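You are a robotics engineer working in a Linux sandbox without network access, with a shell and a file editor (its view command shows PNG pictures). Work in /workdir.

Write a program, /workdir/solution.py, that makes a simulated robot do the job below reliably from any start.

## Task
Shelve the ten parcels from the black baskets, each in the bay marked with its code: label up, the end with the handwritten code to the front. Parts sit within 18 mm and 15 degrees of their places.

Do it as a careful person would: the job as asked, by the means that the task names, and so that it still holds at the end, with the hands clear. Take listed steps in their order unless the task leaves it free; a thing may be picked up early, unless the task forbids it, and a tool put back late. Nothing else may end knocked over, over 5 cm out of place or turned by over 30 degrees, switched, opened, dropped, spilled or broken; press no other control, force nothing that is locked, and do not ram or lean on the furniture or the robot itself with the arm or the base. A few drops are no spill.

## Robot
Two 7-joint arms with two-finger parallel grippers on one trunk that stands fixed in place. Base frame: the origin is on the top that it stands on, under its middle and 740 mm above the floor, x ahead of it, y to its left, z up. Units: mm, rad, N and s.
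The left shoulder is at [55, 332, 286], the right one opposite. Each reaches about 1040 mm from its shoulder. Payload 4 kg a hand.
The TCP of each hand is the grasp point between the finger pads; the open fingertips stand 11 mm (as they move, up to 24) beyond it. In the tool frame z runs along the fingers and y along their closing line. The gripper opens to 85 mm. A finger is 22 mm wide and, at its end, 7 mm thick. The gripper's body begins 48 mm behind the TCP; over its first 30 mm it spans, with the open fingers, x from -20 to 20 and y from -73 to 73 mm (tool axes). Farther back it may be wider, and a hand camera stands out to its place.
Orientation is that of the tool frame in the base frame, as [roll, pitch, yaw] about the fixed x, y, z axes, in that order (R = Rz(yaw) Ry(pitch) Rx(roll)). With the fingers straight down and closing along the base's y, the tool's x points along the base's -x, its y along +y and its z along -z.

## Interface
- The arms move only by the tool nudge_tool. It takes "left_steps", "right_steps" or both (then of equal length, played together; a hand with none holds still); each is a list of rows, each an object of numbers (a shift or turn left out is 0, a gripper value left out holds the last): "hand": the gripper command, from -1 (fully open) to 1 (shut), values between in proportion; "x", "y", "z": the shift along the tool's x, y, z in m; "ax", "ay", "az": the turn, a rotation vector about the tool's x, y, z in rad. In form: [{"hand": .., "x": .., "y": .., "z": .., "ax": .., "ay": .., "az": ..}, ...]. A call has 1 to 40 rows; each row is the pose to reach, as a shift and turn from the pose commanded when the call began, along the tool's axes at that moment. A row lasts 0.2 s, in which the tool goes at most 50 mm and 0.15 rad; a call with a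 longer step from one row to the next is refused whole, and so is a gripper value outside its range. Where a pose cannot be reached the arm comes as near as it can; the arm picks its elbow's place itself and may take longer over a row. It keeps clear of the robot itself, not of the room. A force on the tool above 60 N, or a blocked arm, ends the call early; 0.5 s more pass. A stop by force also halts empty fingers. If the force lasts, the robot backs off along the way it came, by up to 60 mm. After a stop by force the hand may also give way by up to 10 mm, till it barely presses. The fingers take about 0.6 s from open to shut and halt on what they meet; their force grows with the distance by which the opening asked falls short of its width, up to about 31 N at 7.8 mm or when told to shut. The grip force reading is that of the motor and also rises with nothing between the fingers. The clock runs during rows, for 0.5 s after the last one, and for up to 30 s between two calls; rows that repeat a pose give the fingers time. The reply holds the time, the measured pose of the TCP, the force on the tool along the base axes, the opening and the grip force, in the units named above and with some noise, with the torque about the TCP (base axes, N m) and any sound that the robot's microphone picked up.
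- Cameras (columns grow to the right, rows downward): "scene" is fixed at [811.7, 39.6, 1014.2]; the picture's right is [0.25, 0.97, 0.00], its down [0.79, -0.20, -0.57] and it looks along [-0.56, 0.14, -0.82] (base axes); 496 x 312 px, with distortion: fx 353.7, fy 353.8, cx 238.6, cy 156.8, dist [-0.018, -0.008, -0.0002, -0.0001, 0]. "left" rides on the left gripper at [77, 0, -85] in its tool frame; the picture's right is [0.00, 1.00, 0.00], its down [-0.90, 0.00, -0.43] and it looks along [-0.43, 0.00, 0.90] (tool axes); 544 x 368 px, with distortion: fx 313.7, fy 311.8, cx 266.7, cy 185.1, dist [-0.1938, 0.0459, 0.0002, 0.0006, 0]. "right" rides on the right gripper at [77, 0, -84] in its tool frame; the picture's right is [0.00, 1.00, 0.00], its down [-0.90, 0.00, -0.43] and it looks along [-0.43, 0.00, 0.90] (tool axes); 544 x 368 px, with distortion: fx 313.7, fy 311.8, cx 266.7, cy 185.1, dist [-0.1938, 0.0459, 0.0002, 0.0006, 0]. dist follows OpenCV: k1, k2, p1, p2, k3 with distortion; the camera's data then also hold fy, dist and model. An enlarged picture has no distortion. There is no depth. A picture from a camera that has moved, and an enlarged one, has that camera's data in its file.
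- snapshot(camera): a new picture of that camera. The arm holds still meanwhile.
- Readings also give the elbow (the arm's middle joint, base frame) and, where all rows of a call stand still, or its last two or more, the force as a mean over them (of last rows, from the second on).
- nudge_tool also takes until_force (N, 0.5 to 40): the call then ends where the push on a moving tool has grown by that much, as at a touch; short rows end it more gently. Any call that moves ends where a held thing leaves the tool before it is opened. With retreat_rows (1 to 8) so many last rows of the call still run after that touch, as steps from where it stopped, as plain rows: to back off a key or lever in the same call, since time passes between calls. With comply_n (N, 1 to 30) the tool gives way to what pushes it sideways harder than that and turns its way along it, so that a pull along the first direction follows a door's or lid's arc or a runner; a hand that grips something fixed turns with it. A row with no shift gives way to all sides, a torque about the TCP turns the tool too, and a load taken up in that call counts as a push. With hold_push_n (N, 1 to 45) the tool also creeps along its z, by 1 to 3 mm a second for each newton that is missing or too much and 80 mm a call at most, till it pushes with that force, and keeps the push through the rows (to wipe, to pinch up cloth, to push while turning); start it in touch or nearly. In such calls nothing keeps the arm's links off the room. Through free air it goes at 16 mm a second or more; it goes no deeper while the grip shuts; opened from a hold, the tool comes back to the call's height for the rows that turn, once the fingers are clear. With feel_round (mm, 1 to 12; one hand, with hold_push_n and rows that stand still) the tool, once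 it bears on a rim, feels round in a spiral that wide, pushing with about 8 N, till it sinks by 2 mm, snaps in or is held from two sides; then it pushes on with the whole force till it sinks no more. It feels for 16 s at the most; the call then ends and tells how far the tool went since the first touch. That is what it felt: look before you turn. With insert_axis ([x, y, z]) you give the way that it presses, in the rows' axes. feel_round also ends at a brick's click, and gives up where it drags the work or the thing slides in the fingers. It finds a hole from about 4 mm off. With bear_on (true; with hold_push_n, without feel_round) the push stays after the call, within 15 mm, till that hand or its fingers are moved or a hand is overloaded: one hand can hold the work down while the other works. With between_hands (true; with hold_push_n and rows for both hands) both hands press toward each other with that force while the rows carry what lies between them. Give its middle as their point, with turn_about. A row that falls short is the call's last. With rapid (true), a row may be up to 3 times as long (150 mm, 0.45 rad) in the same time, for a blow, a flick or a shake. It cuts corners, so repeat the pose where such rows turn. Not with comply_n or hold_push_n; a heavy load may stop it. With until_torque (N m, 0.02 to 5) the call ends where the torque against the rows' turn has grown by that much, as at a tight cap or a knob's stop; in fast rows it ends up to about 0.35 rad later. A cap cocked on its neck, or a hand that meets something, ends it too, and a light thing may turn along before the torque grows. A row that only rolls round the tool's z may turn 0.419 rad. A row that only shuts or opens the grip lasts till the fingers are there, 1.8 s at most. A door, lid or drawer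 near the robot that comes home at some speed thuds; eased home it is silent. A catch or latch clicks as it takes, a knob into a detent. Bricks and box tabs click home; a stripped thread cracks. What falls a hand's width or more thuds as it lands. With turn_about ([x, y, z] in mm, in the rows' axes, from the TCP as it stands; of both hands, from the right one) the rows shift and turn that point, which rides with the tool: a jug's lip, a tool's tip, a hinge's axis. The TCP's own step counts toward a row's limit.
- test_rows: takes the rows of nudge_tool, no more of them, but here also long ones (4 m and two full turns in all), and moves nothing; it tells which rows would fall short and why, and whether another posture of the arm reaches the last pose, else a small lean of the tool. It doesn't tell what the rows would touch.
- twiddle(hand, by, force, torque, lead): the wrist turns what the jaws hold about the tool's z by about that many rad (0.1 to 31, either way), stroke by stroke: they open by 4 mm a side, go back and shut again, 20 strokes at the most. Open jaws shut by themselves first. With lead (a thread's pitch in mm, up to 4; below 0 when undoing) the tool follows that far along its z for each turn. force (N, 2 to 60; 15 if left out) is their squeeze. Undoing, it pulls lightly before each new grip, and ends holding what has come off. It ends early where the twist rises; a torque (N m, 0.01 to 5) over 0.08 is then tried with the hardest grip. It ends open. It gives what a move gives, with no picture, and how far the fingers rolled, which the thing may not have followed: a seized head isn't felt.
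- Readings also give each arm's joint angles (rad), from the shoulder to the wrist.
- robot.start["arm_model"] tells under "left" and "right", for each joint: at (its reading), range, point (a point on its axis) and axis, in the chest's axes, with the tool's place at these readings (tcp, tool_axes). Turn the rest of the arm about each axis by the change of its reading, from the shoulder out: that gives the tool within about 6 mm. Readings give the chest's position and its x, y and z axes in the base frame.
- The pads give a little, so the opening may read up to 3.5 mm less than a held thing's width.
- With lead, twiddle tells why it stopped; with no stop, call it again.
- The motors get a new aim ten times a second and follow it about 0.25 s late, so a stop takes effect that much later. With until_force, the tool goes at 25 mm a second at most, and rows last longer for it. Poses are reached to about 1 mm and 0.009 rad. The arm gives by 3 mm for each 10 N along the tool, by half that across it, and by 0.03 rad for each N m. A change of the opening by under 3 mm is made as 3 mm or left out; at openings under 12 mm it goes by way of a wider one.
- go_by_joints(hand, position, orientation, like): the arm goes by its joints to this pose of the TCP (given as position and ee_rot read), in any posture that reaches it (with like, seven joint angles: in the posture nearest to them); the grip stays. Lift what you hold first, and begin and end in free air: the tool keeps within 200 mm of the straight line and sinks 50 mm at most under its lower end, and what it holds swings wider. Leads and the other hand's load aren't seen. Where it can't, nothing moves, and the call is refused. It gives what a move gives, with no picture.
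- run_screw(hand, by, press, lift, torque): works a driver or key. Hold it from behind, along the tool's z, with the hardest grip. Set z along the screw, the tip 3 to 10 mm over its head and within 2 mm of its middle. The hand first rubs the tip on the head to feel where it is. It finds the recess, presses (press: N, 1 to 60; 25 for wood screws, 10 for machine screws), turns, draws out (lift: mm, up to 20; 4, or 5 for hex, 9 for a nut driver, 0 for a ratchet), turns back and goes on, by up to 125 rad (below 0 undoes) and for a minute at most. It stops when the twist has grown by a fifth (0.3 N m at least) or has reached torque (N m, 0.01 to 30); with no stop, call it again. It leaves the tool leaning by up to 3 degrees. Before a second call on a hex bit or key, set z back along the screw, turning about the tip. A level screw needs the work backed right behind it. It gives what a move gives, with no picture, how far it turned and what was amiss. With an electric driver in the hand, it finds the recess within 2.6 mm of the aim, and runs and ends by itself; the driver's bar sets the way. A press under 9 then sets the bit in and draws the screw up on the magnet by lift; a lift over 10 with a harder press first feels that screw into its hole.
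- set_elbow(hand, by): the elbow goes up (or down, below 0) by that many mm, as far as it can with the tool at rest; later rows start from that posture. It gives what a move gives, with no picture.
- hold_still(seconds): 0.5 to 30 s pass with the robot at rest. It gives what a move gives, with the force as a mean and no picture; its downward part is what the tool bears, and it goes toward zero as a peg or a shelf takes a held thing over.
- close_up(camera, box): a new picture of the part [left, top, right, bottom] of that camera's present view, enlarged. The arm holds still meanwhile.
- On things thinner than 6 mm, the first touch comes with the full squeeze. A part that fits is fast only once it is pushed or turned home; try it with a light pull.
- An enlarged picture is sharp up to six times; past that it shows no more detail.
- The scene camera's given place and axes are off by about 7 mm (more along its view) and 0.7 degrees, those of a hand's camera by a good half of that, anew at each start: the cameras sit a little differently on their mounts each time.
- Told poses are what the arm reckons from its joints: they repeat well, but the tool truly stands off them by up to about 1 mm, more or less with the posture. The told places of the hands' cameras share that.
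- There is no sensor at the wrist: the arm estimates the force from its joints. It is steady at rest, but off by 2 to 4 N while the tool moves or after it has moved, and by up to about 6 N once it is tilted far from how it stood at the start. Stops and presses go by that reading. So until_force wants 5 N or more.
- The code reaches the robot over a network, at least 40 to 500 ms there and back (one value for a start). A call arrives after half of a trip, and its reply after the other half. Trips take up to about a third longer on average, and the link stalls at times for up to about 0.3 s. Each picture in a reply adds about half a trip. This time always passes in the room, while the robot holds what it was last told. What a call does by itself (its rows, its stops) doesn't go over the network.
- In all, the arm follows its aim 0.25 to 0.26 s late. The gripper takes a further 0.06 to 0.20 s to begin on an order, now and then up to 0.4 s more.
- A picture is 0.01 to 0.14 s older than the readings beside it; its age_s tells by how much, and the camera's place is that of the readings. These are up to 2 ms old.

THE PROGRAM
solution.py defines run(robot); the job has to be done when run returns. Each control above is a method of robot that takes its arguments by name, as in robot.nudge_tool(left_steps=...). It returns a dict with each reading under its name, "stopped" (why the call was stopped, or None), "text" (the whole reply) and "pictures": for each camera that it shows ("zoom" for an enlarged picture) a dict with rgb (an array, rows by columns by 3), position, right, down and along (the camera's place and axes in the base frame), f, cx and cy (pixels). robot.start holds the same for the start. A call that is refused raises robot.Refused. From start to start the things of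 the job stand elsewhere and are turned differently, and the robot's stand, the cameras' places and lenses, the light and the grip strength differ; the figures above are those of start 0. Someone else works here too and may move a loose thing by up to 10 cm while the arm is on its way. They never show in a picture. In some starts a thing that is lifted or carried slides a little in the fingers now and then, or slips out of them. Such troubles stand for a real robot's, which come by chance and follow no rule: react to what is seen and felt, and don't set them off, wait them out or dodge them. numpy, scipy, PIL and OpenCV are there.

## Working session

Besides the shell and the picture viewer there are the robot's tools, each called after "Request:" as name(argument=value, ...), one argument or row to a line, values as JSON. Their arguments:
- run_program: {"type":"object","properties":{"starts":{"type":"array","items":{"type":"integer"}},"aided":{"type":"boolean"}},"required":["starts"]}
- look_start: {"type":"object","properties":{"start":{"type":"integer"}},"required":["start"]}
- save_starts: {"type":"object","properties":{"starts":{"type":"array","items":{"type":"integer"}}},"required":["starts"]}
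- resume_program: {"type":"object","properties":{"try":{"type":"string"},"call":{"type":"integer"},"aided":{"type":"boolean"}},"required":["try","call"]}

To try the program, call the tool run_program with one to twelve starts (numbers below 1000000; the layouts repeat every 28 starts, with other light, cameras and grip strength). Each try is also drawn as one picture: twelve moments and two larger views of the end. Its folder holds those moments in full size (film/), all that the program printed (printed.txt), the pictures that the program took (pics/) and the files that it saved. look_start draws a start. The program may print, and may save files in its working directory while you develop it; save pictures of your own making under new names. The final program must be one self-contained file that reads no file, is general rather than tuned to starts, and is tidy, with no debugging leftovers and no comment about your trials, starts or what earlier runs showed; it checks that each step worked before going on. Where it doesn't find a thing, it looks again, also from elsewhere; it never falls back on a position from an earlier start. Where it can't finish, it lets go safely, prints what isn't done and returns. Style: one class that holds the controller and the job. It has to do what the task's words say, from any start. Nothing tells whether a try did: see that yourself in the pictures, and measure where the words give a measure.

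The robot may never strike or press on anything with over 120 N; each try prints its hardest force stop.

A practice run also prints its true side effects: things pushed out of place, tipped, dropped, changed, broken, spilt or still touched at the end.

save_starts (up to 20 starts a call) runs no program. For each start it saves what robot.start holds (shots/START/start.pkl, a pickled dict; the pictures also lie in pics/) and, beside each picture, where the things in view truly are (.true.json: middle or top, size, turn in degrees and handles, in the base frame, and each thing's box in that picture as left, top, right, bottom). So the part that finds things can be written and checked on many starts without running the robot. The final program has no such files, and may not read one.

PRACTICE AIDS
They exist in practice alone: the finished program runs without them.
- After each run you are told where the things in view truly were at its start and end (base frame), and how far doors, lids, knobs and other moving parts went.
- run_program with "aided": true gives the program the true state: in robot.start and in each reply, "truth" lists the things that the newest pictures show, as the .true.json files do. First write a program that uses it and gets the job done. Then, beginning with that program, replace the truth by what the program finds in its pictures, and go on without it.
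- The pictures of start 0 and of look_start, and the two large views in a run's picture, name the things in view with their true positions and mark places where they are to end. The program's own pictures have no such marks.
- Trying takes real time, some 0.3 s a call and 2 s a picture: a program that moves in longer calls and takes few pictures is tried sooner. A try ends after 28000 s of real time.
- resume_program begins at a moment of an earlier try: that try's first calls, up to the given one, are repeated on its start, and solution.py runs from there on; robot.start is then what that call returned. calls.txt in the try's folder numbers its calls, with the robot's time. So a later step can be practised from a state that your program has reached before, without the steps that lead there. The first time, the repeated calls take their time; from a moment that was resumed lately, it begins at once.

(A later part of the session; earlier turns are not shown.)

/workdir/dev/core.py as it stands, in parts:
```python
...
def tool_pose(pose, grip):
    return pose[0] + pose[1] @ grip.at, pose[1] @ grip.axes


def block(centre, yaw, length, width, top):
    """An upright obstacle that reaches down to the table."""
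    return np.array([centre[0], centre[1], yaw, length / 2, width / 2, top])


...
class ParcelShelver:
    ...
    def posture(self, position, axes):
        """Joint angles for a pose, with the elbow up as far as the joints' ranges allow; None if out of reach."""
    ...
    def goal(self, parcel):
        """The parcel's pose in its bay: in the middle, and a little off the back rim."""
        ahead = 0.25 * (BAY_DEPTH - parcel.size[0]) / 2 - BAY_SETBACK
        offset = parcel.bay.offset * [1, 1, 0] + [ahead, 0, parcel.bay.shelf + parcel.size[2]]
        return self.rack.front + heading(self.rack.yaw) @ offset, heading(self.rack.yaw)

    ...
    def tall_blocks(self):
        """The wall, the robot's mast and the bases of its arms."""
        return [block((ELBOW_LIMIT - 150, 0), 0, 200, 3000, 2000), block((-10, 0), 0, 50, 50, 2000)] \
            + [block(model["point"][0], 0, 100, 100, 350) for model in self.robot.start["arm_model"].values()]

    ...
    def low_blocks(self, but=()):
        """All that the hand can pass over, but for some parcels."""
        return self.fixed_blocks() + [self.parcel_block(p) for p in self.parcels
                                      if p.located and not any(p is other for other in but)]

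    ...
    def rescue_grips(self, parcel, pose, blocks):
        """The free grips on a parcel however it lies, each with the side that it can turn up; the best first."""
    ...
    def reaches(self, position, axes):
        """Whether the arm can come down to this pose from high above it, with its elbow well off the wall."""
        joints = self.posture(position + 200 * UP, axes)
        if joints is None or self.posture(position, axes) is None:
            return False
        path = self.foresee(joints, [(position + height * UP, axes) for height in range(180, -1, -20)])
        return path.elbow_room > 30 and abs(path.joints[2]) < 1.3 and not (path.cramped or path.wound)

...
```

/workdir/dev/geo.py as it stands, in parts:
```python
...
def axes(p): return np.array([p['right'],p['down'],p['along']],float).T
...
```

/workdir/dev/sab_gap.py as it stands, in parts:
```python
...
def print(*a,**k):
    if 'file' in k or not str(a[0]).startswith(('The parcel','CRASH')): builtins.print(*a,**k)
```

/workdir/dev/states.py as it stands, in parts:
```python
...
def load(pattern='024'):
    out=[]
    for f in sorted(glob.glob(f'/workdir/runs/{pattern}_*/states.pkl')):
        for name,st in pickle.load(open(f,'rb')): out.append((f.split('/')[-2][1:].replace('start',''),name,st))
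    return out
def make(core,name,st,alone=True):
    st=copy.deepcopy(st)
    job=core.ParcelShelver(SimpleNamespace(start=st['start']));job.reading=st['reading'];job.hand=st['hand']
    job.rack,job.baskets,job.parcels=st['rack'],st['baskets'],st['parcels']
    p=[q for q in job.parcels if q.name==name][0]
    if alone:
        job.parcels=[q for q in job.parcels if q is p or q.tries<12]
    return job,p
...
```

Request:
run_program(
  starts=[63,64,65,66,67,68,69,70,71,72,73,74],
)

```text
start 63: the program ran to its end; ended at 491 s after 277 calls; force stops 0; side effects: none; picture: runs/030_start63/film.png
truly, at the start (base frame, mm): coded parcel middle [392.0, -699.0, 35.0], turned 90.0 degrees; coded parcel middle [399.0, -606.0, 28.0], turned -95.0 degrees; coded parcel middle [280.0, -633.0, 39.0], turned -17.0 degrees; coded parcel middle [165.0, -693.0, 32.0], turned -88.0 degrees; coded parcel middle [168.0, -600.0, 27.0], turned 86.0 degrees; coded parcel middle [408.0, -8.0, 37.0], turned -89.0 degrees; coded parcel middle [411.0, 85.0, 33.0], turned 85.0 degrees; coded parcel middle [293.0, 39.0, 30.0], turned 2.0 degrees; coded parcel middle [178.0, -4.0, 36.0], turned 92.0 degrees; coded parcel middle [179.0, 89.0, 26.0], turned -95.0 degrees; sorting basket middle [280.0, -650.0, 17.0], turned 88.0 degrees; sorting basket middle [293.0, 41.0, 17.0], turned 89.0 degrees
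truly, at the end (base frame, mm): coded parcel middle [216.0, -300.0, 166.0], turned 88.0 degrees; coded parcel middle [360.0, -144.0, 64.0], turned 91.0 degrees; coded parcel middle [357.0, -378.0, 75.0], turned 90.0 degrees; coded parcel middle [220.0, -457.0, 163.0], turned 89.0 degrees; coded parcel middle [356.0, -300.0, 63.0], turned 91.0 degrees; coded parcel middle [217.0, -144.0, 168.0], turned 89.0 degrees; coded parcel middle [359.0, -457.0, 69.0], turned 90.0 degrees; coded parcel middle [218.0, -378.0, 161.0], turned 91.0 degrees; coded parcel middle [358.0, -222.0, 72.0], turned 90.0 degrees; coded parcel middle [219.0, -221.0, 157.0], turned 89.0 degrees; sorting basket middle [279.0, -651.0, 17.0], turned 88.0 degrees
The parcel for bay 1 of tier 2 slipped out of the fingers.
The parcel for bay 1 of tier 2 slipped out of the fingers.
The parcel for bay 1 of tier 2 slipped out of the fingers.

start 64: the program ran to its end; ended at 422 s after 238 calls; force stops 0; side effects: none; picture: runs/030_start64/film.png
truly, at the start (base frame, mm): coded parcel middle [405.0, -134.0, 35.0], turned 93.0 degrees; coded parcel middle [406.0, -41.0, 28.0], turned -92.0 degrees; coded parcel middle [290.0, -93.0, 39.0], turned -176.0 degrees; coded parcel middle [178.0, -140.0, 32.0], turned -85.0 degrees; coded parcel middle [175.0, -47.0, 27.0], turned 89.0 degrees; coded parcel middle [346.0, 578.0, 37.0], turned -80.0 degrees; coded parcel middle [335.0, 671.0, 33.0], turned 94.0 degrees; coded parcel middle [225.0, 607.0, 30.0], turned 11.0 degrees; coded parcel middle [118.0, 548.0, 36.0], turned 101.0 degrees; coded parcel middle [104.0, 640.0, 26.0], turned -86.0 degrees; sorting basket middle [290.0, -91.0, 17.0], turned 91.0 degrees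; sorting basket middle [225.0, 609.0, 17.0], turned 98.0 degrees
truly, at the end (base frame, mm): coded parcel middle [216.0, 250.0, 166.0], turned 89.0 degrees; coded parcel middle [358.0, 406.0, 64.0], turned 91.0 degrees; coded parcel middle [357.0, 171.0, 75.0], turned 90.0 degrees; coded parcel middle [216.0, 94.0, 163.0], turned 88.0 degrees; coded parcel middle [354.0, 249.0, 63.0], turned 90.0 degrees; coded parcel middle [215.0, 405.0, 168.0], turned 89.0 degrees; coded parcel middle [359.0, 93.0, 69.0], turned 90.0 degrees; coded parcel middle [214.0, 173.0, 161.0], turned 90.0 degrees; coded parcel middle [357.0, 327.0, 72.0], turned 90.0 degrees; coded parcel middle [217.0, 328.0, 157.0], turned 89.0 degrees; sorting basket middle [225.0, 609.0, 17.0], turned 98.0 degrees; label feeder middle [194.0, -925.0, 38.0], turned 90.0 degrees
The parcel for bay 1 of tier 1 slipped out of the fingers.

start 65: the program ran to its end; ended at 424 s after 226 calls; force stops 0; side effects: none; picture: runs/030_start65/film.png
truly, at the start (base frame, mm): coded parcel middle [315.0, -768.0, 35.0], turned 100.0 degrees; coded parcel middle [305.0, -675.0, 28.0], turned -85.0 degrees; coded parcel middle [196.0, -741.0, 39.0], turned -169.0 degrees; coded parcel middle [90.0, -801.0, 32.0], turned -78.0 degrees; coded parcel middle [76.0, -709.0, 27.0], turned 96.0 degrees; coded parcel middle [365.0, -21.0, 37.0], turned 67.0 degrees; coded parcel middle [387.0, 80.0, 33.0], turned 98.0 degrees; coded parcel middle [266.0, -11.0, 30.0], turned -172.0 degrees; coded parcel middle [172.0, -66.0, 36.0], turned 108.0 degrees; coded parcel middle [158.0, 34.0, 26.0], turned -82.0 degrees; sorting basket middle [196.0, -739.0, 17.0], turned 98.0 degrees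; sorting basket middle [281.0, 11.0, 17.0], turned 102.0 degrees
truly, at the end (base frame, mm): coded parcel middle [217.0, -351.0, 166.0], turned 89.0 degrees; coded parcel middle [359.0, -194.0, 64.0], turned 91.0 degrees; coded parcel middle [356.0, -429.0, 75.0], turned 89.0 degrees; coded parcel middle [219.0, -507.0, 163.0], turned 88.0 degrees; coded parcel middle [354.0, -350.0, 63.0], turned 90.0 degrees; coded parcel middle [219.0, -194.0, 168.0], turned 90.0 degrees; coded parcel middle [358.0, -507.0, 69.0], turned 89.0 degrees; coded parcel middle [217.0, -428.0, 161.0], turned 91.0 degrees; coded parcel middle [358.0, -272.0, 72.0], turned 90.0 degrees; coded parcel middle [218.0, -272.0, 157.0], turned 89.0 degrees; sorting basket middle [196.0, -739.0, 17.0], turned 98.0 degrees

start 66: the program ran to its end; ended at 866 s after 399 calls; force stops 0; side effects: none; picture: runs/030_start66/film.png
truly, at the start (base frame, mm): coded parcel middle [316.0, -758.0, 35.0], turned 80.0 degrees; coded parcel middle [339.0, -668.0, 28.0], turned -105.0 degrees; coded parcel middle [214.0, -692.0, 39.0], turned 171.0 degrees; coded parcel middle [86.0, -697.0, 32.0], turned -115.0 degrees; coded parcel middle [113.0, -620.0, 27.0], turned 76.0 degrees; coded parcel middle [378.0, -51.0, 37.0], turned -93.0 degrees; coded parcel middle [387.0, 42.0, 33.0], turned 81.0 degrees; coded parcel middle [266.0, 4.0, 30.0], turned -2.0 degrees; coded parcel middle [171.0, -33.0, 36.0], turned -17.0 degrees; coded parcel middle [155.0, 62.0, 26.0], turned -99.0 degrees; sorting basket middle [215.0, -690.0, 17.0], turned 78.0 degrees; sorting basket middle [266.0, 6.0, 17.0], turned 85.0 degrees
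truly, at the end (base frame, mm): coded parcel middle [217.0, -349.0, 166.0], turned 90.0 degrees; coded parcel middle [359.0, -193.0, 64.0], turned 91.0 degrees; coded parcel middle [355.0, -428.0, 75.0], turned 89.0 degrees; coded parcel middle [219.0, -506.0, 163.0], turned 88.0 degrees; coded parcel middle [357.0, -349.0, 63.0], turned 90.0 degrees; coded parcel middle [218.0, -193.0, 168.0], turned 89.0 degrees; coded parcel middle [359.0, -506.0, 69.0], turned 90.0 degrees; coded parcel middle [216.0, -427.0, 161.0], turned 91.0 degrees; coded parcel middle [358.0, -272.0, 72.0], turned 89.0 degrees; coded parcel middle [217.0, -271.0, 157.0], turned 88.0 degrees; sorting basket middle [217.0, -689.0, 17.0], turned 79.0 degrees
The parcel for bay 5 of tier 1 slipped out of the fingers.
The parcel for bay 5 of tier 1 slipped out of the fingers.
The parcel for bay 1 of tier 1 slipped out of the fingers.
The parcel for bay 3 of tier 2 slipped out of the fingers.

start 67: the program ran to its end; ended at 390 s after 222 calls; force stops 0; side effects: none; picture: runs/030_start67/film.png
truly, at the start (base frame, mm): coded parcel middle [375.0, -193.0, 35.0], turned 80.0 degrees; coded parcel middle [397.0, -103.0, 28.0], turned -105.0 degrees; coded parcel middle [272.0, -128.0, 39.0], turned 171.0 degrees; coded parcel middle [152.0, -148.0, 32.0], turned -98.0 degrees; coded parcel middle [171.0, -57.0, 27.0], turned 76.0 degrees; coded parcel middle [315.0, 545.0, 37.0], turned -96.0 degrees; coded parcel middle [311.0, 654.0, 33.0], turned 73.0 degrees; coded parcel middle [206.0, 605.0, 30.0], turned -5.0 degrees; coded parcel middle [87.0, 576.0, 36.0], turned 85.0 degrees; coded parcel middle [125.0, 665.0, 26.0], turned -159.0 degrees;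 sorting basket middle [206.0, 607.0, 17.0], turned 82.0 degrees; sorting basket middle [272.0, -126.0, 17.0], turned 78.0 degrees
truly, at the end (base frame, mm): coded parcel middle [216.0, 249.0, 166.0], turned 89.0 degrees; coded parcel middle [359.0, 406.0, 64.0], turned 91.0 degrees; coded parcel middle [356.0, 171.0, 75.0], turned 90.0 degrees; coded parcel middle [219.0, 93.0, 163.0], turned 88.0 degrees; coded parcel middle [356.0, 249.0, 63.0], turned 91.0 degrees; coded parcel middle [216.0, 405.0, 168.0], turned 90.0 degrees; coded parcel middle [360.0, 93.0, 69.0], turned 89.0 degrees; coded parcel middle [216.0, 172.0, 161.0], turned 92.0 degrees; coded parcel middle [358.0, 327.0, 72.0], turned 90.0 degrees; coded parcel middle [219.0, 328.0, 157.0], turned 89.0 degrees; sorting basket middle [206.0, 607.0, 17.0], turned 82.0 degrees; label feeder middle [194.0, -925.0, 38.0], turned 90.0 degrees

start 68: the program ran to its end; ended at 387 s after 219 calls; force stops 0; side effects: none; picture: runs/030_start68/film.png
truly, at the start (base frame, mm): coded parcel middle [374.0, -139.0, 35.0], turned 89.0 degrees; coded parcel middle [382.0, -47.0, 28.0], turned -96.0 degrees; coded parcel middle [262.0, -90.0, 39.0], turned 180.0 degrees; coded parcel middle [147.0, -128.0, 32.0], turned -89.0 degrees; coded parcel middle [151.0, -35.0, 27.0], turned 85.0 degrees; coded parcel middle [314.0, 565.0, 37.0], turned -104.0 degrees; coded parcel middle [342.0, 654.0, 33.0], turned 70.0 degrees; coded parcel middle [215.0, 640.0, 30.0], turned -13.0 degrees; coded parcel middle [93.0, 630.0, 36.0], turned 77.0 degrees; coded parcel middle [118.0, 719.0, 26.0], turned -110.0 degrees; sorting basket middle [262.0, -88.0, 17.0], turned 87.0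 degrees; sorting basket middle [216.0, 642.0, 17.0], turned 74.0 degrees
truly, at the end (base frame, mm): coded parcel middle [215.0, 249.0, 166.0], turned 90.0 degrees; coded parcel middle [358.0, 405.0, 64.0], turned 91.0 degrees; coded parcel middle [356.0, 172.0, 75.0], turned 90.0 degrees; coded parcel middle [219.0, 94.0, 163.0], turned 89.0 degrees; coded parcel middle [355.0, 250.0, 63.0], turned 92.0 degrees; coded parcel middle [217.0, 406.0, 168.0], turned 90.0 degrees; coded parcel middle [359.0, 94.0, 69.0], turned 88.0 degrees; coded parcel middle [215.0, 172.0, 161.0], turned 90.0 degrees; coded parcel middle [358.0, 328.0, 72.0], turned 90.0 degrees; coded parcel middle [217.0, 328.0, 157.0], turned 89.0 degrees; sorting basket middle [216.0, 642.0, 17.0], turned 74.0 degrees; label feeder middle [194.0, -925.0, 38.0], turned 90.0 degrees

start 69: the program ran to its end; ended at 366 s after 217 calls; force stops 0; side effects: none; picture: runs/030_start69/film.png
truly, at the start (base frame, mm): coded parcel middle [374.0, -179.0, 35.0], turned 82.0 degrees; coded parcel middle [393.0, -88.0, 28.0], turned -103.0 degrees; coded parcel middle [269.0, -118.0, 39.0], turned 173.0 degrees; coded parcel middle [150.0, -143.0, 32.0], turned -96.0 degrees; coded parcel middle [165.0, -51.0, 27.0], turned 78.0 degrees; coded parcel middle [343.0, 562.0, 37.0], turned -87.0 degrees; coded parcel middle [343.0, 655.0, 33.0], turned 87.0 degrees; coded parcel middle [215.0, 598.0, 30.0], turned 176.0 degrees; coded parcel middle [113.0, 560.0, 36.0], turned 94.0 degrees; coded parcel middle [110.0, 653.0, 26.0], turned -93.0 degrees; sorting basket middle [269.0, -116.0, 17.0], turned 80.0 degrees; sorting basket middle [226.0, 607.0, 17.0], turned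 91.0 degrees
truly, at the end (base frame, mm): coded parcel middle [216.0, 251.0, 166.0], turned 88.0 degrees; coded parcel middle [359.0, 406.0, 64.0], turned 91.0 degrees; coded parcel middle [356.0, 172.0, 75.0], turned 90.0 degrees; coded parcel middle [218.0, 95.0, 163.0], turned 88.0 degrees; coded parcel middle [356.0, 250.0, 63.0], turned 91.0 degrees; coded parcel middle [217.0, 407.0, 168.0], turned 90.0 degrees; coded parcel middle [360.0, 94.0, 69.0], turned 88.0 degrees; coded parcel middle [216.0, 172.0, 161.0], turned 91.0 degrees; coded parcel middle [357.0, 329.0, 72.0], turned 90.0 degrees; coded parcel middle [217.0, 329.0, 157.0], turned 89.0 degrees; sorting basket middle [226.0, 607.0, 17.0], turned 91.0 degrees; label feeder middle [194.0, -925.0, 38.0], turned 90.0 degrees

start 70: the program ran to its end; ended at 396 s after 215 calls; force stops 0; side effects: none; picture: runs/030_start70/film.png
truly, at the start (base frame, mm): coded parcel middle [366.0, -814.0, 35.0], turned 77.0 degrees; coded parcel middle [394.0, -726.0, 28.0], turned -108.0 degrees; coded parcel middle [267.0, -743.0, 39.0], turned 168.0 degrees; coded parcel middle [147.0, -757.0, 32.0], turned -101.0 degrees; coded parcel middle [170.0, -667.0, 27.0], turned 73.0 degrees; coded parcel middle [380.0, 24.0, 37.0], turned -77.0 degrees; coded parcel middle [364.0, 115.0, 33.0], turned 97.0 degrees; coded parcel middle [258.0, 45.0, 30.0], turned 14.0 degrees; coded parcel middle [155.0, -21.0, 36.0], turned 104.0 degrees; coded parcel middle [135.0, 70.0, 26.0], turned -83.0 degrees; sorting basket middle [268.0, -741.0, 17.0], turned 75.0 degrees; sorting basket middle [257.0, 47.0, 17.0], turned 101.0 degrees
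truly, at the end (base frame, mm): coded parcel middle [215.0, -350.0, 166.0], turned 89.0 degrees; coded parcel middle [359.0, -195.0, 64.0], turned 91.0 degrees; coded parcel middle [357.0, -428.0, 75.0], turned 90.0 degrees; coded parcel middle [219.0, -506.0, 163.0], turned 89.0 degrees; coded parcel middle [355.0, -350.0, 63.0], turned 91.0 degrees; coded parcel middle [218.0, -194.0, 168.0], turned 89.0 degrees; coded parcel middle [359.0, -506.0, 69.0], turned 90.0 degrees; coded parcel middle [217.0, -428.0, 161.0], turned 90.0 degrees; coded parcel middle [357.0, -272.0, 72.0], turned 90.0 degrees; coded parcel middle [217.0, -273.0, 157.0], turned 88.0 degrees; sorting basket middle [268.0, -741.0, 17.0], turned 75.0 degrees

start 71: the program ran to its end; ended at 488 s after 219 calls; force stops 0; side effects: none; picture: runs/030_start71/film.png
truly, at the start (base frame, mm): coded parcel middle [324.0, -741.0, 35.0], turned 93.0 degrees; coded parcel middle [327.0, -636.0, 28.0], turned -94.0 degrees; coded parcel middle [209.0, -700.0, 39.0], turned -176.0 degrees; coded parcel middle [97.0, -748.0, 32.0], turned -85.0 degrees; coded parcel middle [94.0, -655.0, 27.0], turned 89.0 degrees; coded parcel middle [379.0, -40.0, 37.0], turned -87.0 degrees; coded parcel middle [354.0, 63.0, 33.0], turned -72.0 degrees; coded parcel middle [262.0, 2.0, 30.0], turned 4.0 degrees; coded parcel middle [149.0, -45.0, 36.0], turned 94.0 degrees; coded parcel middle [146.0, 48.0, 26.0], turned -93.0 degrees; sorting basket middle [209.0, -698.0, 17.0], turned 91.0 degrees; sorting basket middle [262.0, 4.0, 17.0], turned 91.0 degrees
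truly, at the end (base frame, mm): coded parcel middle [216.0, -351.0, 166.0], turned 88.0 degrees; coded parcel middle [359.0, -194.0, 64.0], turned 92.0 degrees; coded parcel middle [359.0, -428.0, 75.0], turned 90.0 degrees; coded parcel middle [220.0, -506.0, 163.0], turned 88.0 degrees; coded parcel middle [357.0, -350.0, 63.0], turned 91.0 degrees; coded parcel middle [218.0, -194.0, 168.0], turned 89.0 degrees; coded parcel middle [360.0, -505.0, 69.0], turned 89.0 degrees; coded parcel middle [217.0, -428.0, 161.0], turned 92.0 degrees; coded parcel middle [359.0, -272.0, 72.0], turned 90.0 degrees; coded parcel middle [218.0, -272.0, 157.0], turned 88.0 degrees; sorting basket middle [209.0, -698.0, 17.0], turned 91.0 degrees

start 72: the program ran to its end; ended at 417 s after 247 calls; force stops 0; side effects: none; picture: runs/030_start72/film.png
truly, at the start (base frame, mm): coded parcel middle [381.0, -141.0, 35.0], turned 91.0 degrees; coded parcel middle [385.0, -48.0, 28.0], turned -94.0 degrees; coded parcel middle [267.0, -96.0, 39.0], turned -178.0 degrees; coded parcel middle [137.0, -135.0, 32.0], turned 169.0 degrees; coded parcel middle [154.0, -46.0, 27.0], turned 87.0 degrees; coded parcel middle [301.0, 544.0, 37.0], turned -104.0 degrees; coded parcel middle [329.0, 633.0, 33.0], turned 70.0 degrees; coded parcel middle [203.0, 620.0, 30.0], turned -13.0 degrees; coded parcel middle [81.0, 609.0, 36.0], turned 77.0 degrees; coded parcel middle [106.0, 699.0, 26.0], turned -110.0 degrees; sorting basket middle [267.0, -94.0, 17.0], turned 89.0 degrees; sorting basket middle [203.0, 622.0, 17.0], turned 74.0 degrees
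truly, at the end (base frame, mm): coded parcel middle [216.0, 250.0, 166.0], turned 90.0 degrees; coded parcel middle [359.0, 407.0, 64.0], turned 91.0 degrees; coded parcel middle [357.0, 172.0, 75.0], turned 90.0 degrees; coded parcel middle [218.0, 94.0, 163.0], turned 89.0 degrees; coded parcel middle [357.0, 250.0, 63.0], turned 92.0 degrees; coded parcel middle [217.0, 406.0, 168.0], turned 89.0 degrees; coded parcel middle [358.0, 94.0, 69.0], turned 89.0 degrees; coded parcel middle [218.0, 172.0, 161.0], turned 91.0 degrees; coded parcel middle [358.0, 328.0, 72.0], turned 90.0 degrees; coded parcel middle [219.0, 328.0, 157.0], turned 88.0 degrees; sorting basket middle [203.0, 622.0, 17.0], turned 74.0 degrees; label feeder middle [194.0, -925.0, 38.0], turned 90.0 degrees
The parcel for bay 1 of tier 2 slipped out of the fingers.

start 73: the program ran to its end; ended at 388 s after 218 calls; force stops 0; side effects: none; picture: runs/030_start73/film.png
truly, at the start (base frame, mm): coded parcel middle [279.0, -784.0, 35.0], turned 82.0 degrees; coded parcel middle [280.0, -691.0, 28.0], turned 163.0 degrees; coded parcel middle [174.0, -722.0, 39.0], turned 173.0 degrees; coded parcel middle [55.0, -747.0, 32.0], turned -96.0 degrees; coded parcel middle [70.0, -656.0, 27.0], turned 78.0 degrees; coded parcel middle [414.0, -34.0, 37.0], turned -89.0 degrees; coded parcel middle [391.0, 71.0, 33.0], turned 88.0 degrees; coded parcel middle [282.0, 29.0, 30.0], turned 174.0 degrees; coded parcel middle [184.0, -27.0, 36.0], turned 92.0 degrees; coded parcel middle [186.0, 66.0, 26.0], turned -95.0 degrees; sorting basket middle [300.0, 16.0, 17.0], turned 89.0 degrees
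truly, at the end (base frame, mm): coded parcel middle [216.0, -351.0, 166.0], turned 89.0 degrees; coded parcel middle [356.0, -195.0, 64.0], turned 90.0 degrees; coded parcel middle [357.0, -429.0, 75.0], turned 89.0 degrees; coded parcel middle [219.0, -507.0, 163.0], turned 90.0 degrees; coded parcel middle [356.0, -351.0, 63.0], turned 90.0 degrees; coded parcel middle [219.0, -195.0, 168.0], turned 89.0 degrees; coded parcel middle [360.0, -507.0, 69.0], turned 88.0 degrees; coded parcel middle [216.0, -429.0, 161.0], turned 91.0 degrees; coded parcel middle [358.0, -272.0, 72.0], turned 90.0 degrees; coded parcel middle [219.0, -273.0, 157.0], turned 90.0 degrees; sorting basket middle [175.0, -720.0, 17.0], turned 80.0 degrees

start 74: the program ran to its end; ended at 1020 s after 383 calls; force stops 0; side effects: none; picture: runs/030_start74/film.png
truly, at the start (base frame, mm): coded parcel middle [342.0, -665.0, 35.0], turned 102.0 degrees; coded parcel middle [329.0, -573.0, 28.0], turned -83.0 degrees; coded parcel middle [222.0, -642.0, 39.0], turned -167.0 degrees; coded parcel middle [119.0, -706.0, 32.0], turned -76.0 degrees; coded parcel middle [114.0, -610.0, 27.0], turned 102.0 degrees; coded parcel middle [424.0, 100.0, 37.0], turned -87.0 degrees; coded parcel middle [424.0, 193.0, 33.0], turned 87.0 degrees; coded parcel middle [307.0, 143.0, 30.0], turned 4.0 degrees; coded parcel middle [194.0, 97.0, 36.0], turned 94.0 degrees; coded parcel middle [191.0, 190.0, 26.0], turned -93.0 degrees; sorting basket middle [222.0, -640.0, 17.0], turned 100.0 degrees; sorting basket middle [307.0, 145.0, 17.0], turned 91.0 degrees
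truly, at the end (base frame, mm): coded parcel middle [215.0, -250.0, 166.0], turned 90.0 degrees; coded parcel middle [358.0, -94.0, 64.0], turned 91.0 degrees; coded parcel middle [357.0, -328.0, 75.0], turned 90.0 degrees; coded parcel middle [201.0, -431.0, 28.0], turned 25.0 degrees; coded parcel middle [356.0, -250.0, 63.0], turned 91.0 degrees; coded parcel middle [217.0, -93.0, 168.0], turned 90.0 degrees; coded parcel middle [358.0, -406.0, 69.0], turned 88.0 degrees; coded parcel middle [216.0, -328.0, 161.0], turned 92.0 degrees; coded parcel middle [358.0, -171.0, 72.0], turned 90.0 degrees; coded parcel middle [218.0, -172.0, 157.0], turned 90.0 degrees; sorting basket middle [222.0, -641.0, 17.0], turned 100.0 degrees
The parcel for bay 1 of tier 2 slipped out of the fingers.
The parcel for bay 1 of tier 2 slipped out of the fingers.
Not done: the parcel for bay 1 of tier 2 is not in its place.
```

View /workdir/runs/030_start74/film.png

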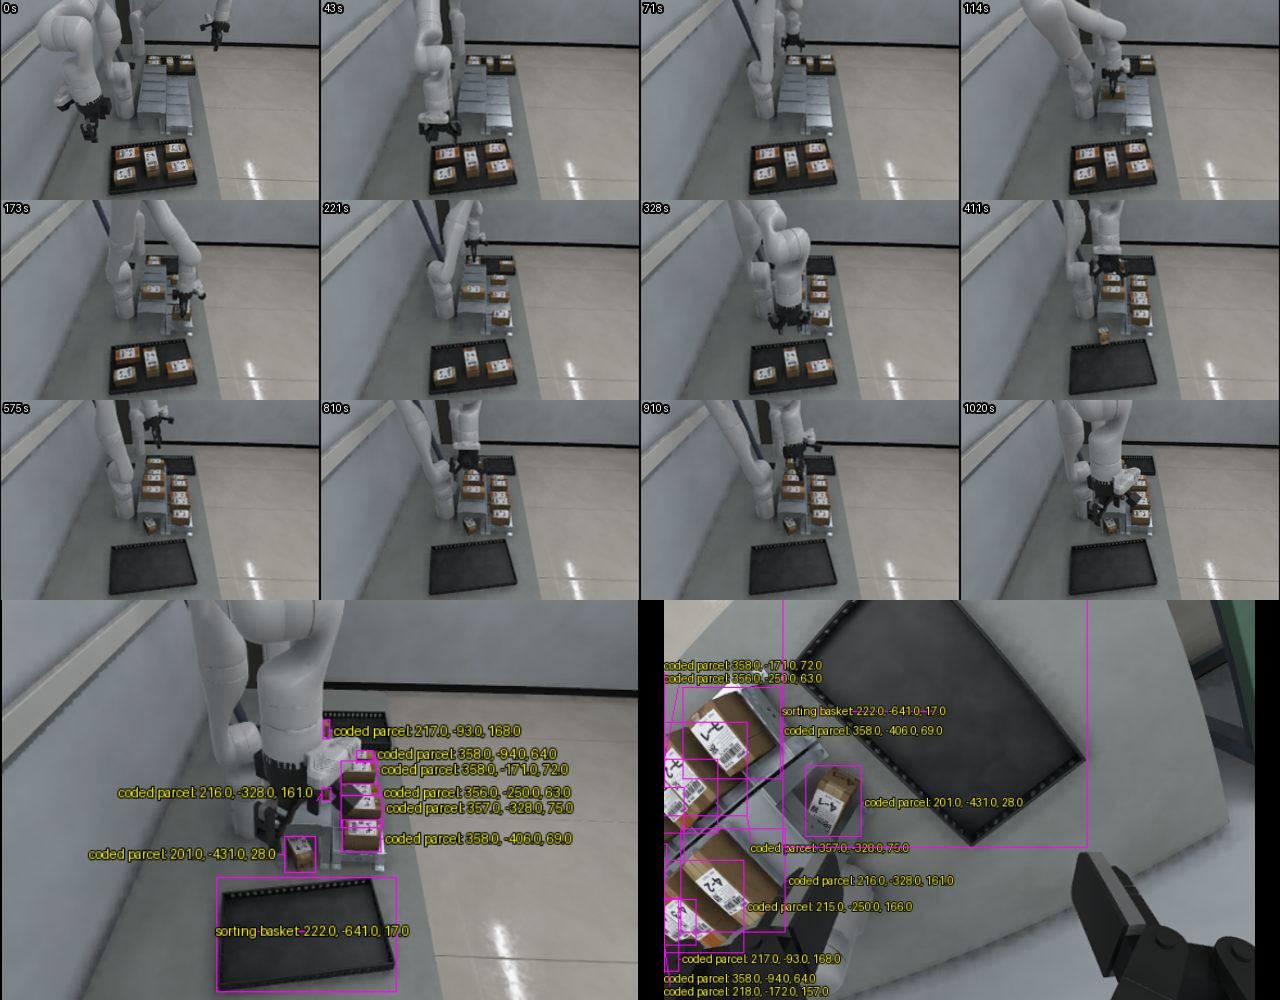

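```bash
cd /workdir; ls runs/030_start74/pics/*.png | sed 's/.*\///;s/.png//' | tr '\n' ' '; echo; awk '{printf "%s:%s:%s ",$1,int($2),substr($4,1,2)}' runs/030_start74/calls.txt | cut -c1-5000
```

```text
000_left 000_right 000_scene 006_right 009_right 010_zoom 011_zoom 013_right 014_zoom 015_zoom 018_right 021_right 022_zoom 027_right 028_zoom 030_right 032_zoom 034_right 035_zoom 038_right 039_zoom 043_right 045_right 047_zoom 049_right 050_zoom 053_right 054_zoom 056_right 057_zoom 060_right 061_zoom 065_right 070_right 073_right 080_right 086_right 091_right 095_right 102_right 106_right 110_right 113_right 119_right 123_right 127_right 132_right 139_right 143_right 147_right 150_right 156_right 162_right 166_right 170_right 176_right 181_right 185_right 189_right 195_right 201_right 205_right 207_right 214_right 217_right 222_right 224_right 230_right 236_right 240_right 247_right 250_right 251_zoom 253_right 254_zoom 256_right 258_zoom 260_right 261_zoom 277_right 280_right 282_right 284_right 286_right 289_right 291_right 293_right 296_right 298_right 300_right 302_right 305_right 307_right 309_right 311_right 314_right 316_right 318_right 321_right 323_right 325_right 328_right 330_right 332_right 334_right 336_right 339_right 341_right 343_right 345_right 347_right 350_right 352_right 354_right 356_right 358_right 361_right 364_right 366_right 368_right 370_right 372_right 374_right 377_right 379_right 381_right 383_right 385_right 387_right 390_right 392_right 394_right 396_right 398_right 401_right 403_right 405_right 408_right 410_right 412_right 414_right 416_right 418_right 420_right 423_right 425_right 427_right 429_right 431_right 433_right 
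1:5:nu 2:8:nu 3:15:go 4:15:sn 5:21:nu 6:22:sn 7:22:cl 8:22:cl 9:25:nu 10:25:sn 11:26:cl 12:26:cl 13:32:nu 14:32:sn 15:38:nu 16:38:sn 17:38:cl 18:40:nu 19:43:go 20:44:nu 21:44:sn 22:44:cl 23:48:nu 24:48:sn 25:48:cl 26:50:nu 27:50:sn 28:51:cl 29:55:nu 30:55:sn 31:55:cl 32:57:nu 33:65:go 34:66:sn 35:70:nu 36:71:sn 37:71:cl 38:73:nu 39:73:sn 40:73:cl 41:76:nu 42:76:sn 43:77:cl 44:79:nu 45:79:sn 46:79:cl 47:83:nu 48:84:sn 49:84:cl 50:93:nu 51:94:nu 52:94:sn 53:96:nu 54:99:nu 55:101:nu 56:101:sn 57:107:nu 58:107:sn 59:109:nu 60:111:nu 61:113:nu 62:114:nu 63:115:nu 64:115:sn 65:118:nu 66:125:go 67:126:nu 68:128:nu 69:128:sn 70:129:nu 71:133:nu 72:135:nu 73:135:sn 74:142:nu 75:145:nu 76:145:sn 77:146:nu 78:148:nu 79:150:nu 80:151:nu 81:153:nu 82:153:sn 83:157:nu 84:158:nu 85:159:sn 86:160:nu 87:163:nu 88:165:nu 89:166:sn 90:172:nu 91:172:sn 92:174:nu 93:176:nu 94:178:nu 95:179:nu 96:180:nu 97:180:sn 98:186:nu 99:187:nu 100:188:sn 101:189:nu 102:193:nu 103:194:nu 104:195:sn 105:198:nu 106:204:go 107:206:nu 108:206:sn 109:208:nu 110:210:nu 111:212:nu 112:213:nu 113:214:nu 114:215:sn 115:221:nu 116:222:nu 117:222:sn 118:223:nu 119:226:nu 120:228:nu 121:228:sn 122:234:nu 123:234:sn 124:236:nu 125:237:nu 126:239:nu 127:240:nu 128:242:nu 129:242:sn 130:245:nu 131:252:go 132:254:nu 133:255:nu 134:255:sn 135:257:nu 136:260:nu 137:261:nu 138:261:sn 139:269:nu 140:271:nu 141:271:sn 142:273:nu 143:275:nu 144:277:nu 145:278:nu 146:279:nu 147:279:sn 148:286:nu 149:288:nu 150:289:nu 151:289:sn 152:291:nu 153:294:nu 154:295:nu 155:295:sn 156:303:nu 157:305:nu 158:305:sn 159:307:nu 160:308:nu 161:310:nu 162:312:nu 163:313:nu 164:313:sn 165:315:nu 166:327:go 167:329:nu 168:330:nu 169:331:sn 170:332:nu 171:335:nu 172:337:nu 173:337:sn 174:344:nu 175:345:sn 176:346:nu 177:348:nu 178:350:nu 179:351:nu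 180:352:nu 181:353:sn 182:357:nu 183:358:nu 184:358:sn 185:359:nu 186:362:nu 187:364:nu 188:364:sn 189:370:nu 190:370:sn 191:372:nu 192:374:nu 193:376:nu 194:377:nu 195:378:nu 196:378:sn 197:380:nu 198:387:go 199:390:nu 200:391:nu 201:391:sn 202:392:nu 203:395:nu 204:397:nu 205:397:sn 206:404:nu 207:405:nu 208:406:nu 209:408:nu 210:410:nu 211:411:sn 212:421:go 213:423:nu 214:423:sn 215:424:cl 216:428:nu 217:428:sn 218:428:cl 219:432:nu 220:432:sn 221:433:cl 222:437:nu 223:437:sn 224:437:cl 225:444:nu 226:445:nu 227:446:nu 228:450:nu 229:452:nu 230:453:nu 231:455:se 232:457:nu 233:461:go 234:462:nu 235:463:nu 236:465:nu 237:476:go 238:476:sn 239:483:nu 240:483:sn 241:491:go 242:491:sn 243:498:nu 244:498:sn 245:505:nu 246:505:sn 247:512:nu 248:512:sn 249:522:nu 250:522:sn 251:531:nu 252:532:sn 253:540:nu 254:540:sn 255:547:nu 256:548:sn 257:556:nu 258:556:sn 259:565:nu 260:565:sn 261:574:go 262:575:sn 263:583:nu 264:583:sn 265:590:nu 266:590:sn 267:597:nu 268:598:sn 269:605:nu 270:605:sn 271:613:go 272:613:sn 273:616:nu 274:616:sn 275:617:nu 276:621:nu 277:622:sn 278:629:go 279:629:sn 280:635:nu 281:636:sn 282:644:nu 283:644:sn 284:653:nu 285:653:sn 286:659:nu 287:660:sn 288:667:nu 289:667:sn 290:674:nu 291:675:sn 292:682:nu 293:683:sn 294:690:nu 295:690:sn 296:699:nu 297:699:sn 298:708:go 299:708:sn 300:717:nu 301:717:sn 302:724:nu 303:724:sn 304:731:nu 305:732:sn 306:739:nu 307:739:sn 308:747:go 309:747:sn 310:749:nu 311:750:sn 312:751:nu 313:755:nu 314:756:sn 315:763:go 316:763:sn 317:769:nu 318:769:sn 319:778:nu 320:778:sn 321:787:nu 322:788:sn 323:794:nu 324:795:sn 325:802:nu 326:802:sn 327:809:nu 328:810:sn 329:817:nu 330:818:sn 331:825:nu 332:825:sn 333:833:nu 334:833:sn 335:841:go 336:842:sn 337:850:nu 338:850:sn 339:856:nu 340:856:sn 341:863:nu 342:863:sn 343:870:nu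 344:870:sn 345:879:go 346:879:sn 347:881:nu 348:881:sn 349:882:nu 350:887:nu 351:887:sn 352:894:go 353:894:sn 354:900:nu 355:901:sn 356:909:nu 357:909:sn 358:919:nu 359:919:sn 360:926:nu 361:926:sn 362:933:nu 363:934:sn 364:942:nu 365:942:sn 366:949:nu 367:949:sn 368:956:nu 369:956:sn 370:965:nu 371:965:sn 372:975:go 373:975:sn 374:984:nu 375:984:sn 376:991:nu 377:992:sn 378:999:nu 379:999:sn 380:1007:nu 381:1007:sn 382:1019:go 
```

```bash
cd /workdir && cat > tmp/under.py <<'E'
import sys,warnings,pickle,itertools;warnings.simplefilter('ignore');sys.path.insert(0,'/workdir/dev')
import states,core,numpy as np
from core import *
states.core=core
ALL=states.load('024')
def job_for(hand):
    run,name,st=next(a for a in ALL if a[2]['hand']==hand)
    return states.make(core,name,st,False)[0]
solid=core.clearance
def hollow(points,blocks):
    b=np.reshape(blocks,(-1,6));x,y,yaw,hl,hw,top=b.T
    bottom=np.where((top>130)&(top<230),105,-1e3)
    dx,dy=points[...,0,None]-x,points[...,1,None]-y
    al=abs(dx*np.cos(yaw)+dy*np.sin(yaw))-hl;ac=abs(dy*np.cos(yaw)-dx*np.sin(yaw))-hw
    z=points[...,2,None]
    return np.maximum(np.maximum(al,ac),np.maximum(z-top,bottom-z)).min(axis=-2)
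core.clearance=hollow
CASES=[('030_74','right',-250,'4-1',(201,-431,28),(0,0,-65),[(222,-641,10),(307,145,1)]),
       ('029_9','right',-350,'7-5',(214,-587,24),(180,0,-49),[(195,-739,8),(281,11,12)]),
       ('026_1','left',250,'7-3',(234,12,23),(0,0,-17),[(275,-132,-17),(255,634,-8)]),
       ('025_5','right',-350,'4-3',(236,-582,26),(-90,0,-12),[(172,-713,-13),(258,35,6)])]
for tag,hand,yc,name,mid,rpy,bs in CASES:
    job=job_for(hand);job.rack.front=np.array([420.,yc,0]);job.rack.yaw=0
    job.baskets=[SimpleNamespace(centre=np.array([x,y,34.]),yaw=np.radians(a)) for x,y,a in bs]
    for q in job.parcels: q.centre,q.axes=job.goal(q);q.located=True;q.jammed=[]
    p=next(q for q in job.parcels if q.name==name)
    p.axes=Rotation.from_euler('xyz',rpy,degrees=True).as_matrix();p.centre=np.array(mid)+p.axes[:,2]*p.size[2]/2
    blocks=job.low_blocks(but=[p])+job.tall_blocks()+[block((x,yc+s*205),0,20,30,120) for x in(160,265) for s in(1,-1)]
    pose=(p.centre,p.axes);gs=job.rescue_grips(p,pose,blocks)
    ok=[g for g in gs if job.posture(*tool_pose(pose,g)) is not None]
    ok2=[g for g in ok if job.reaches(*tool_pose(pose,g))]
    print(tag,'free',len(gs),'posture',len(ok),'reaches',len(ok2),[(round(g.room,1),(p.axes@g.axes)[:,2].round(2).tolist()) for g in ok2[:3]],flush=True)
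E
python3 tmp/under.py
```

```text
030_74 free 5 posture 5 reaches 5 [(np.float64(4.1), [-0.29, 0.62, -0.73]), (np.float64(4.1), [-0.29, 0.62, -0.73]), (np.float64(2.9), [-0.34, 0.74, -0.58])]
029_9 free 14 posture 10 reaches 10 [(np.float64(2.6), [-0.53, 0.61, -0.58]), (np.float64(2.2), [-0.46, 0.53, -0.71]), (np.float64(2.2), [-0.46, 0.53, -0.71])]
026_1 free 0 posture 0 reaches 0 []
025_5 free 4 posture 2 reaches 1 [(np.float64(3.1), [-0.8, 0.17, -0.58])]
```

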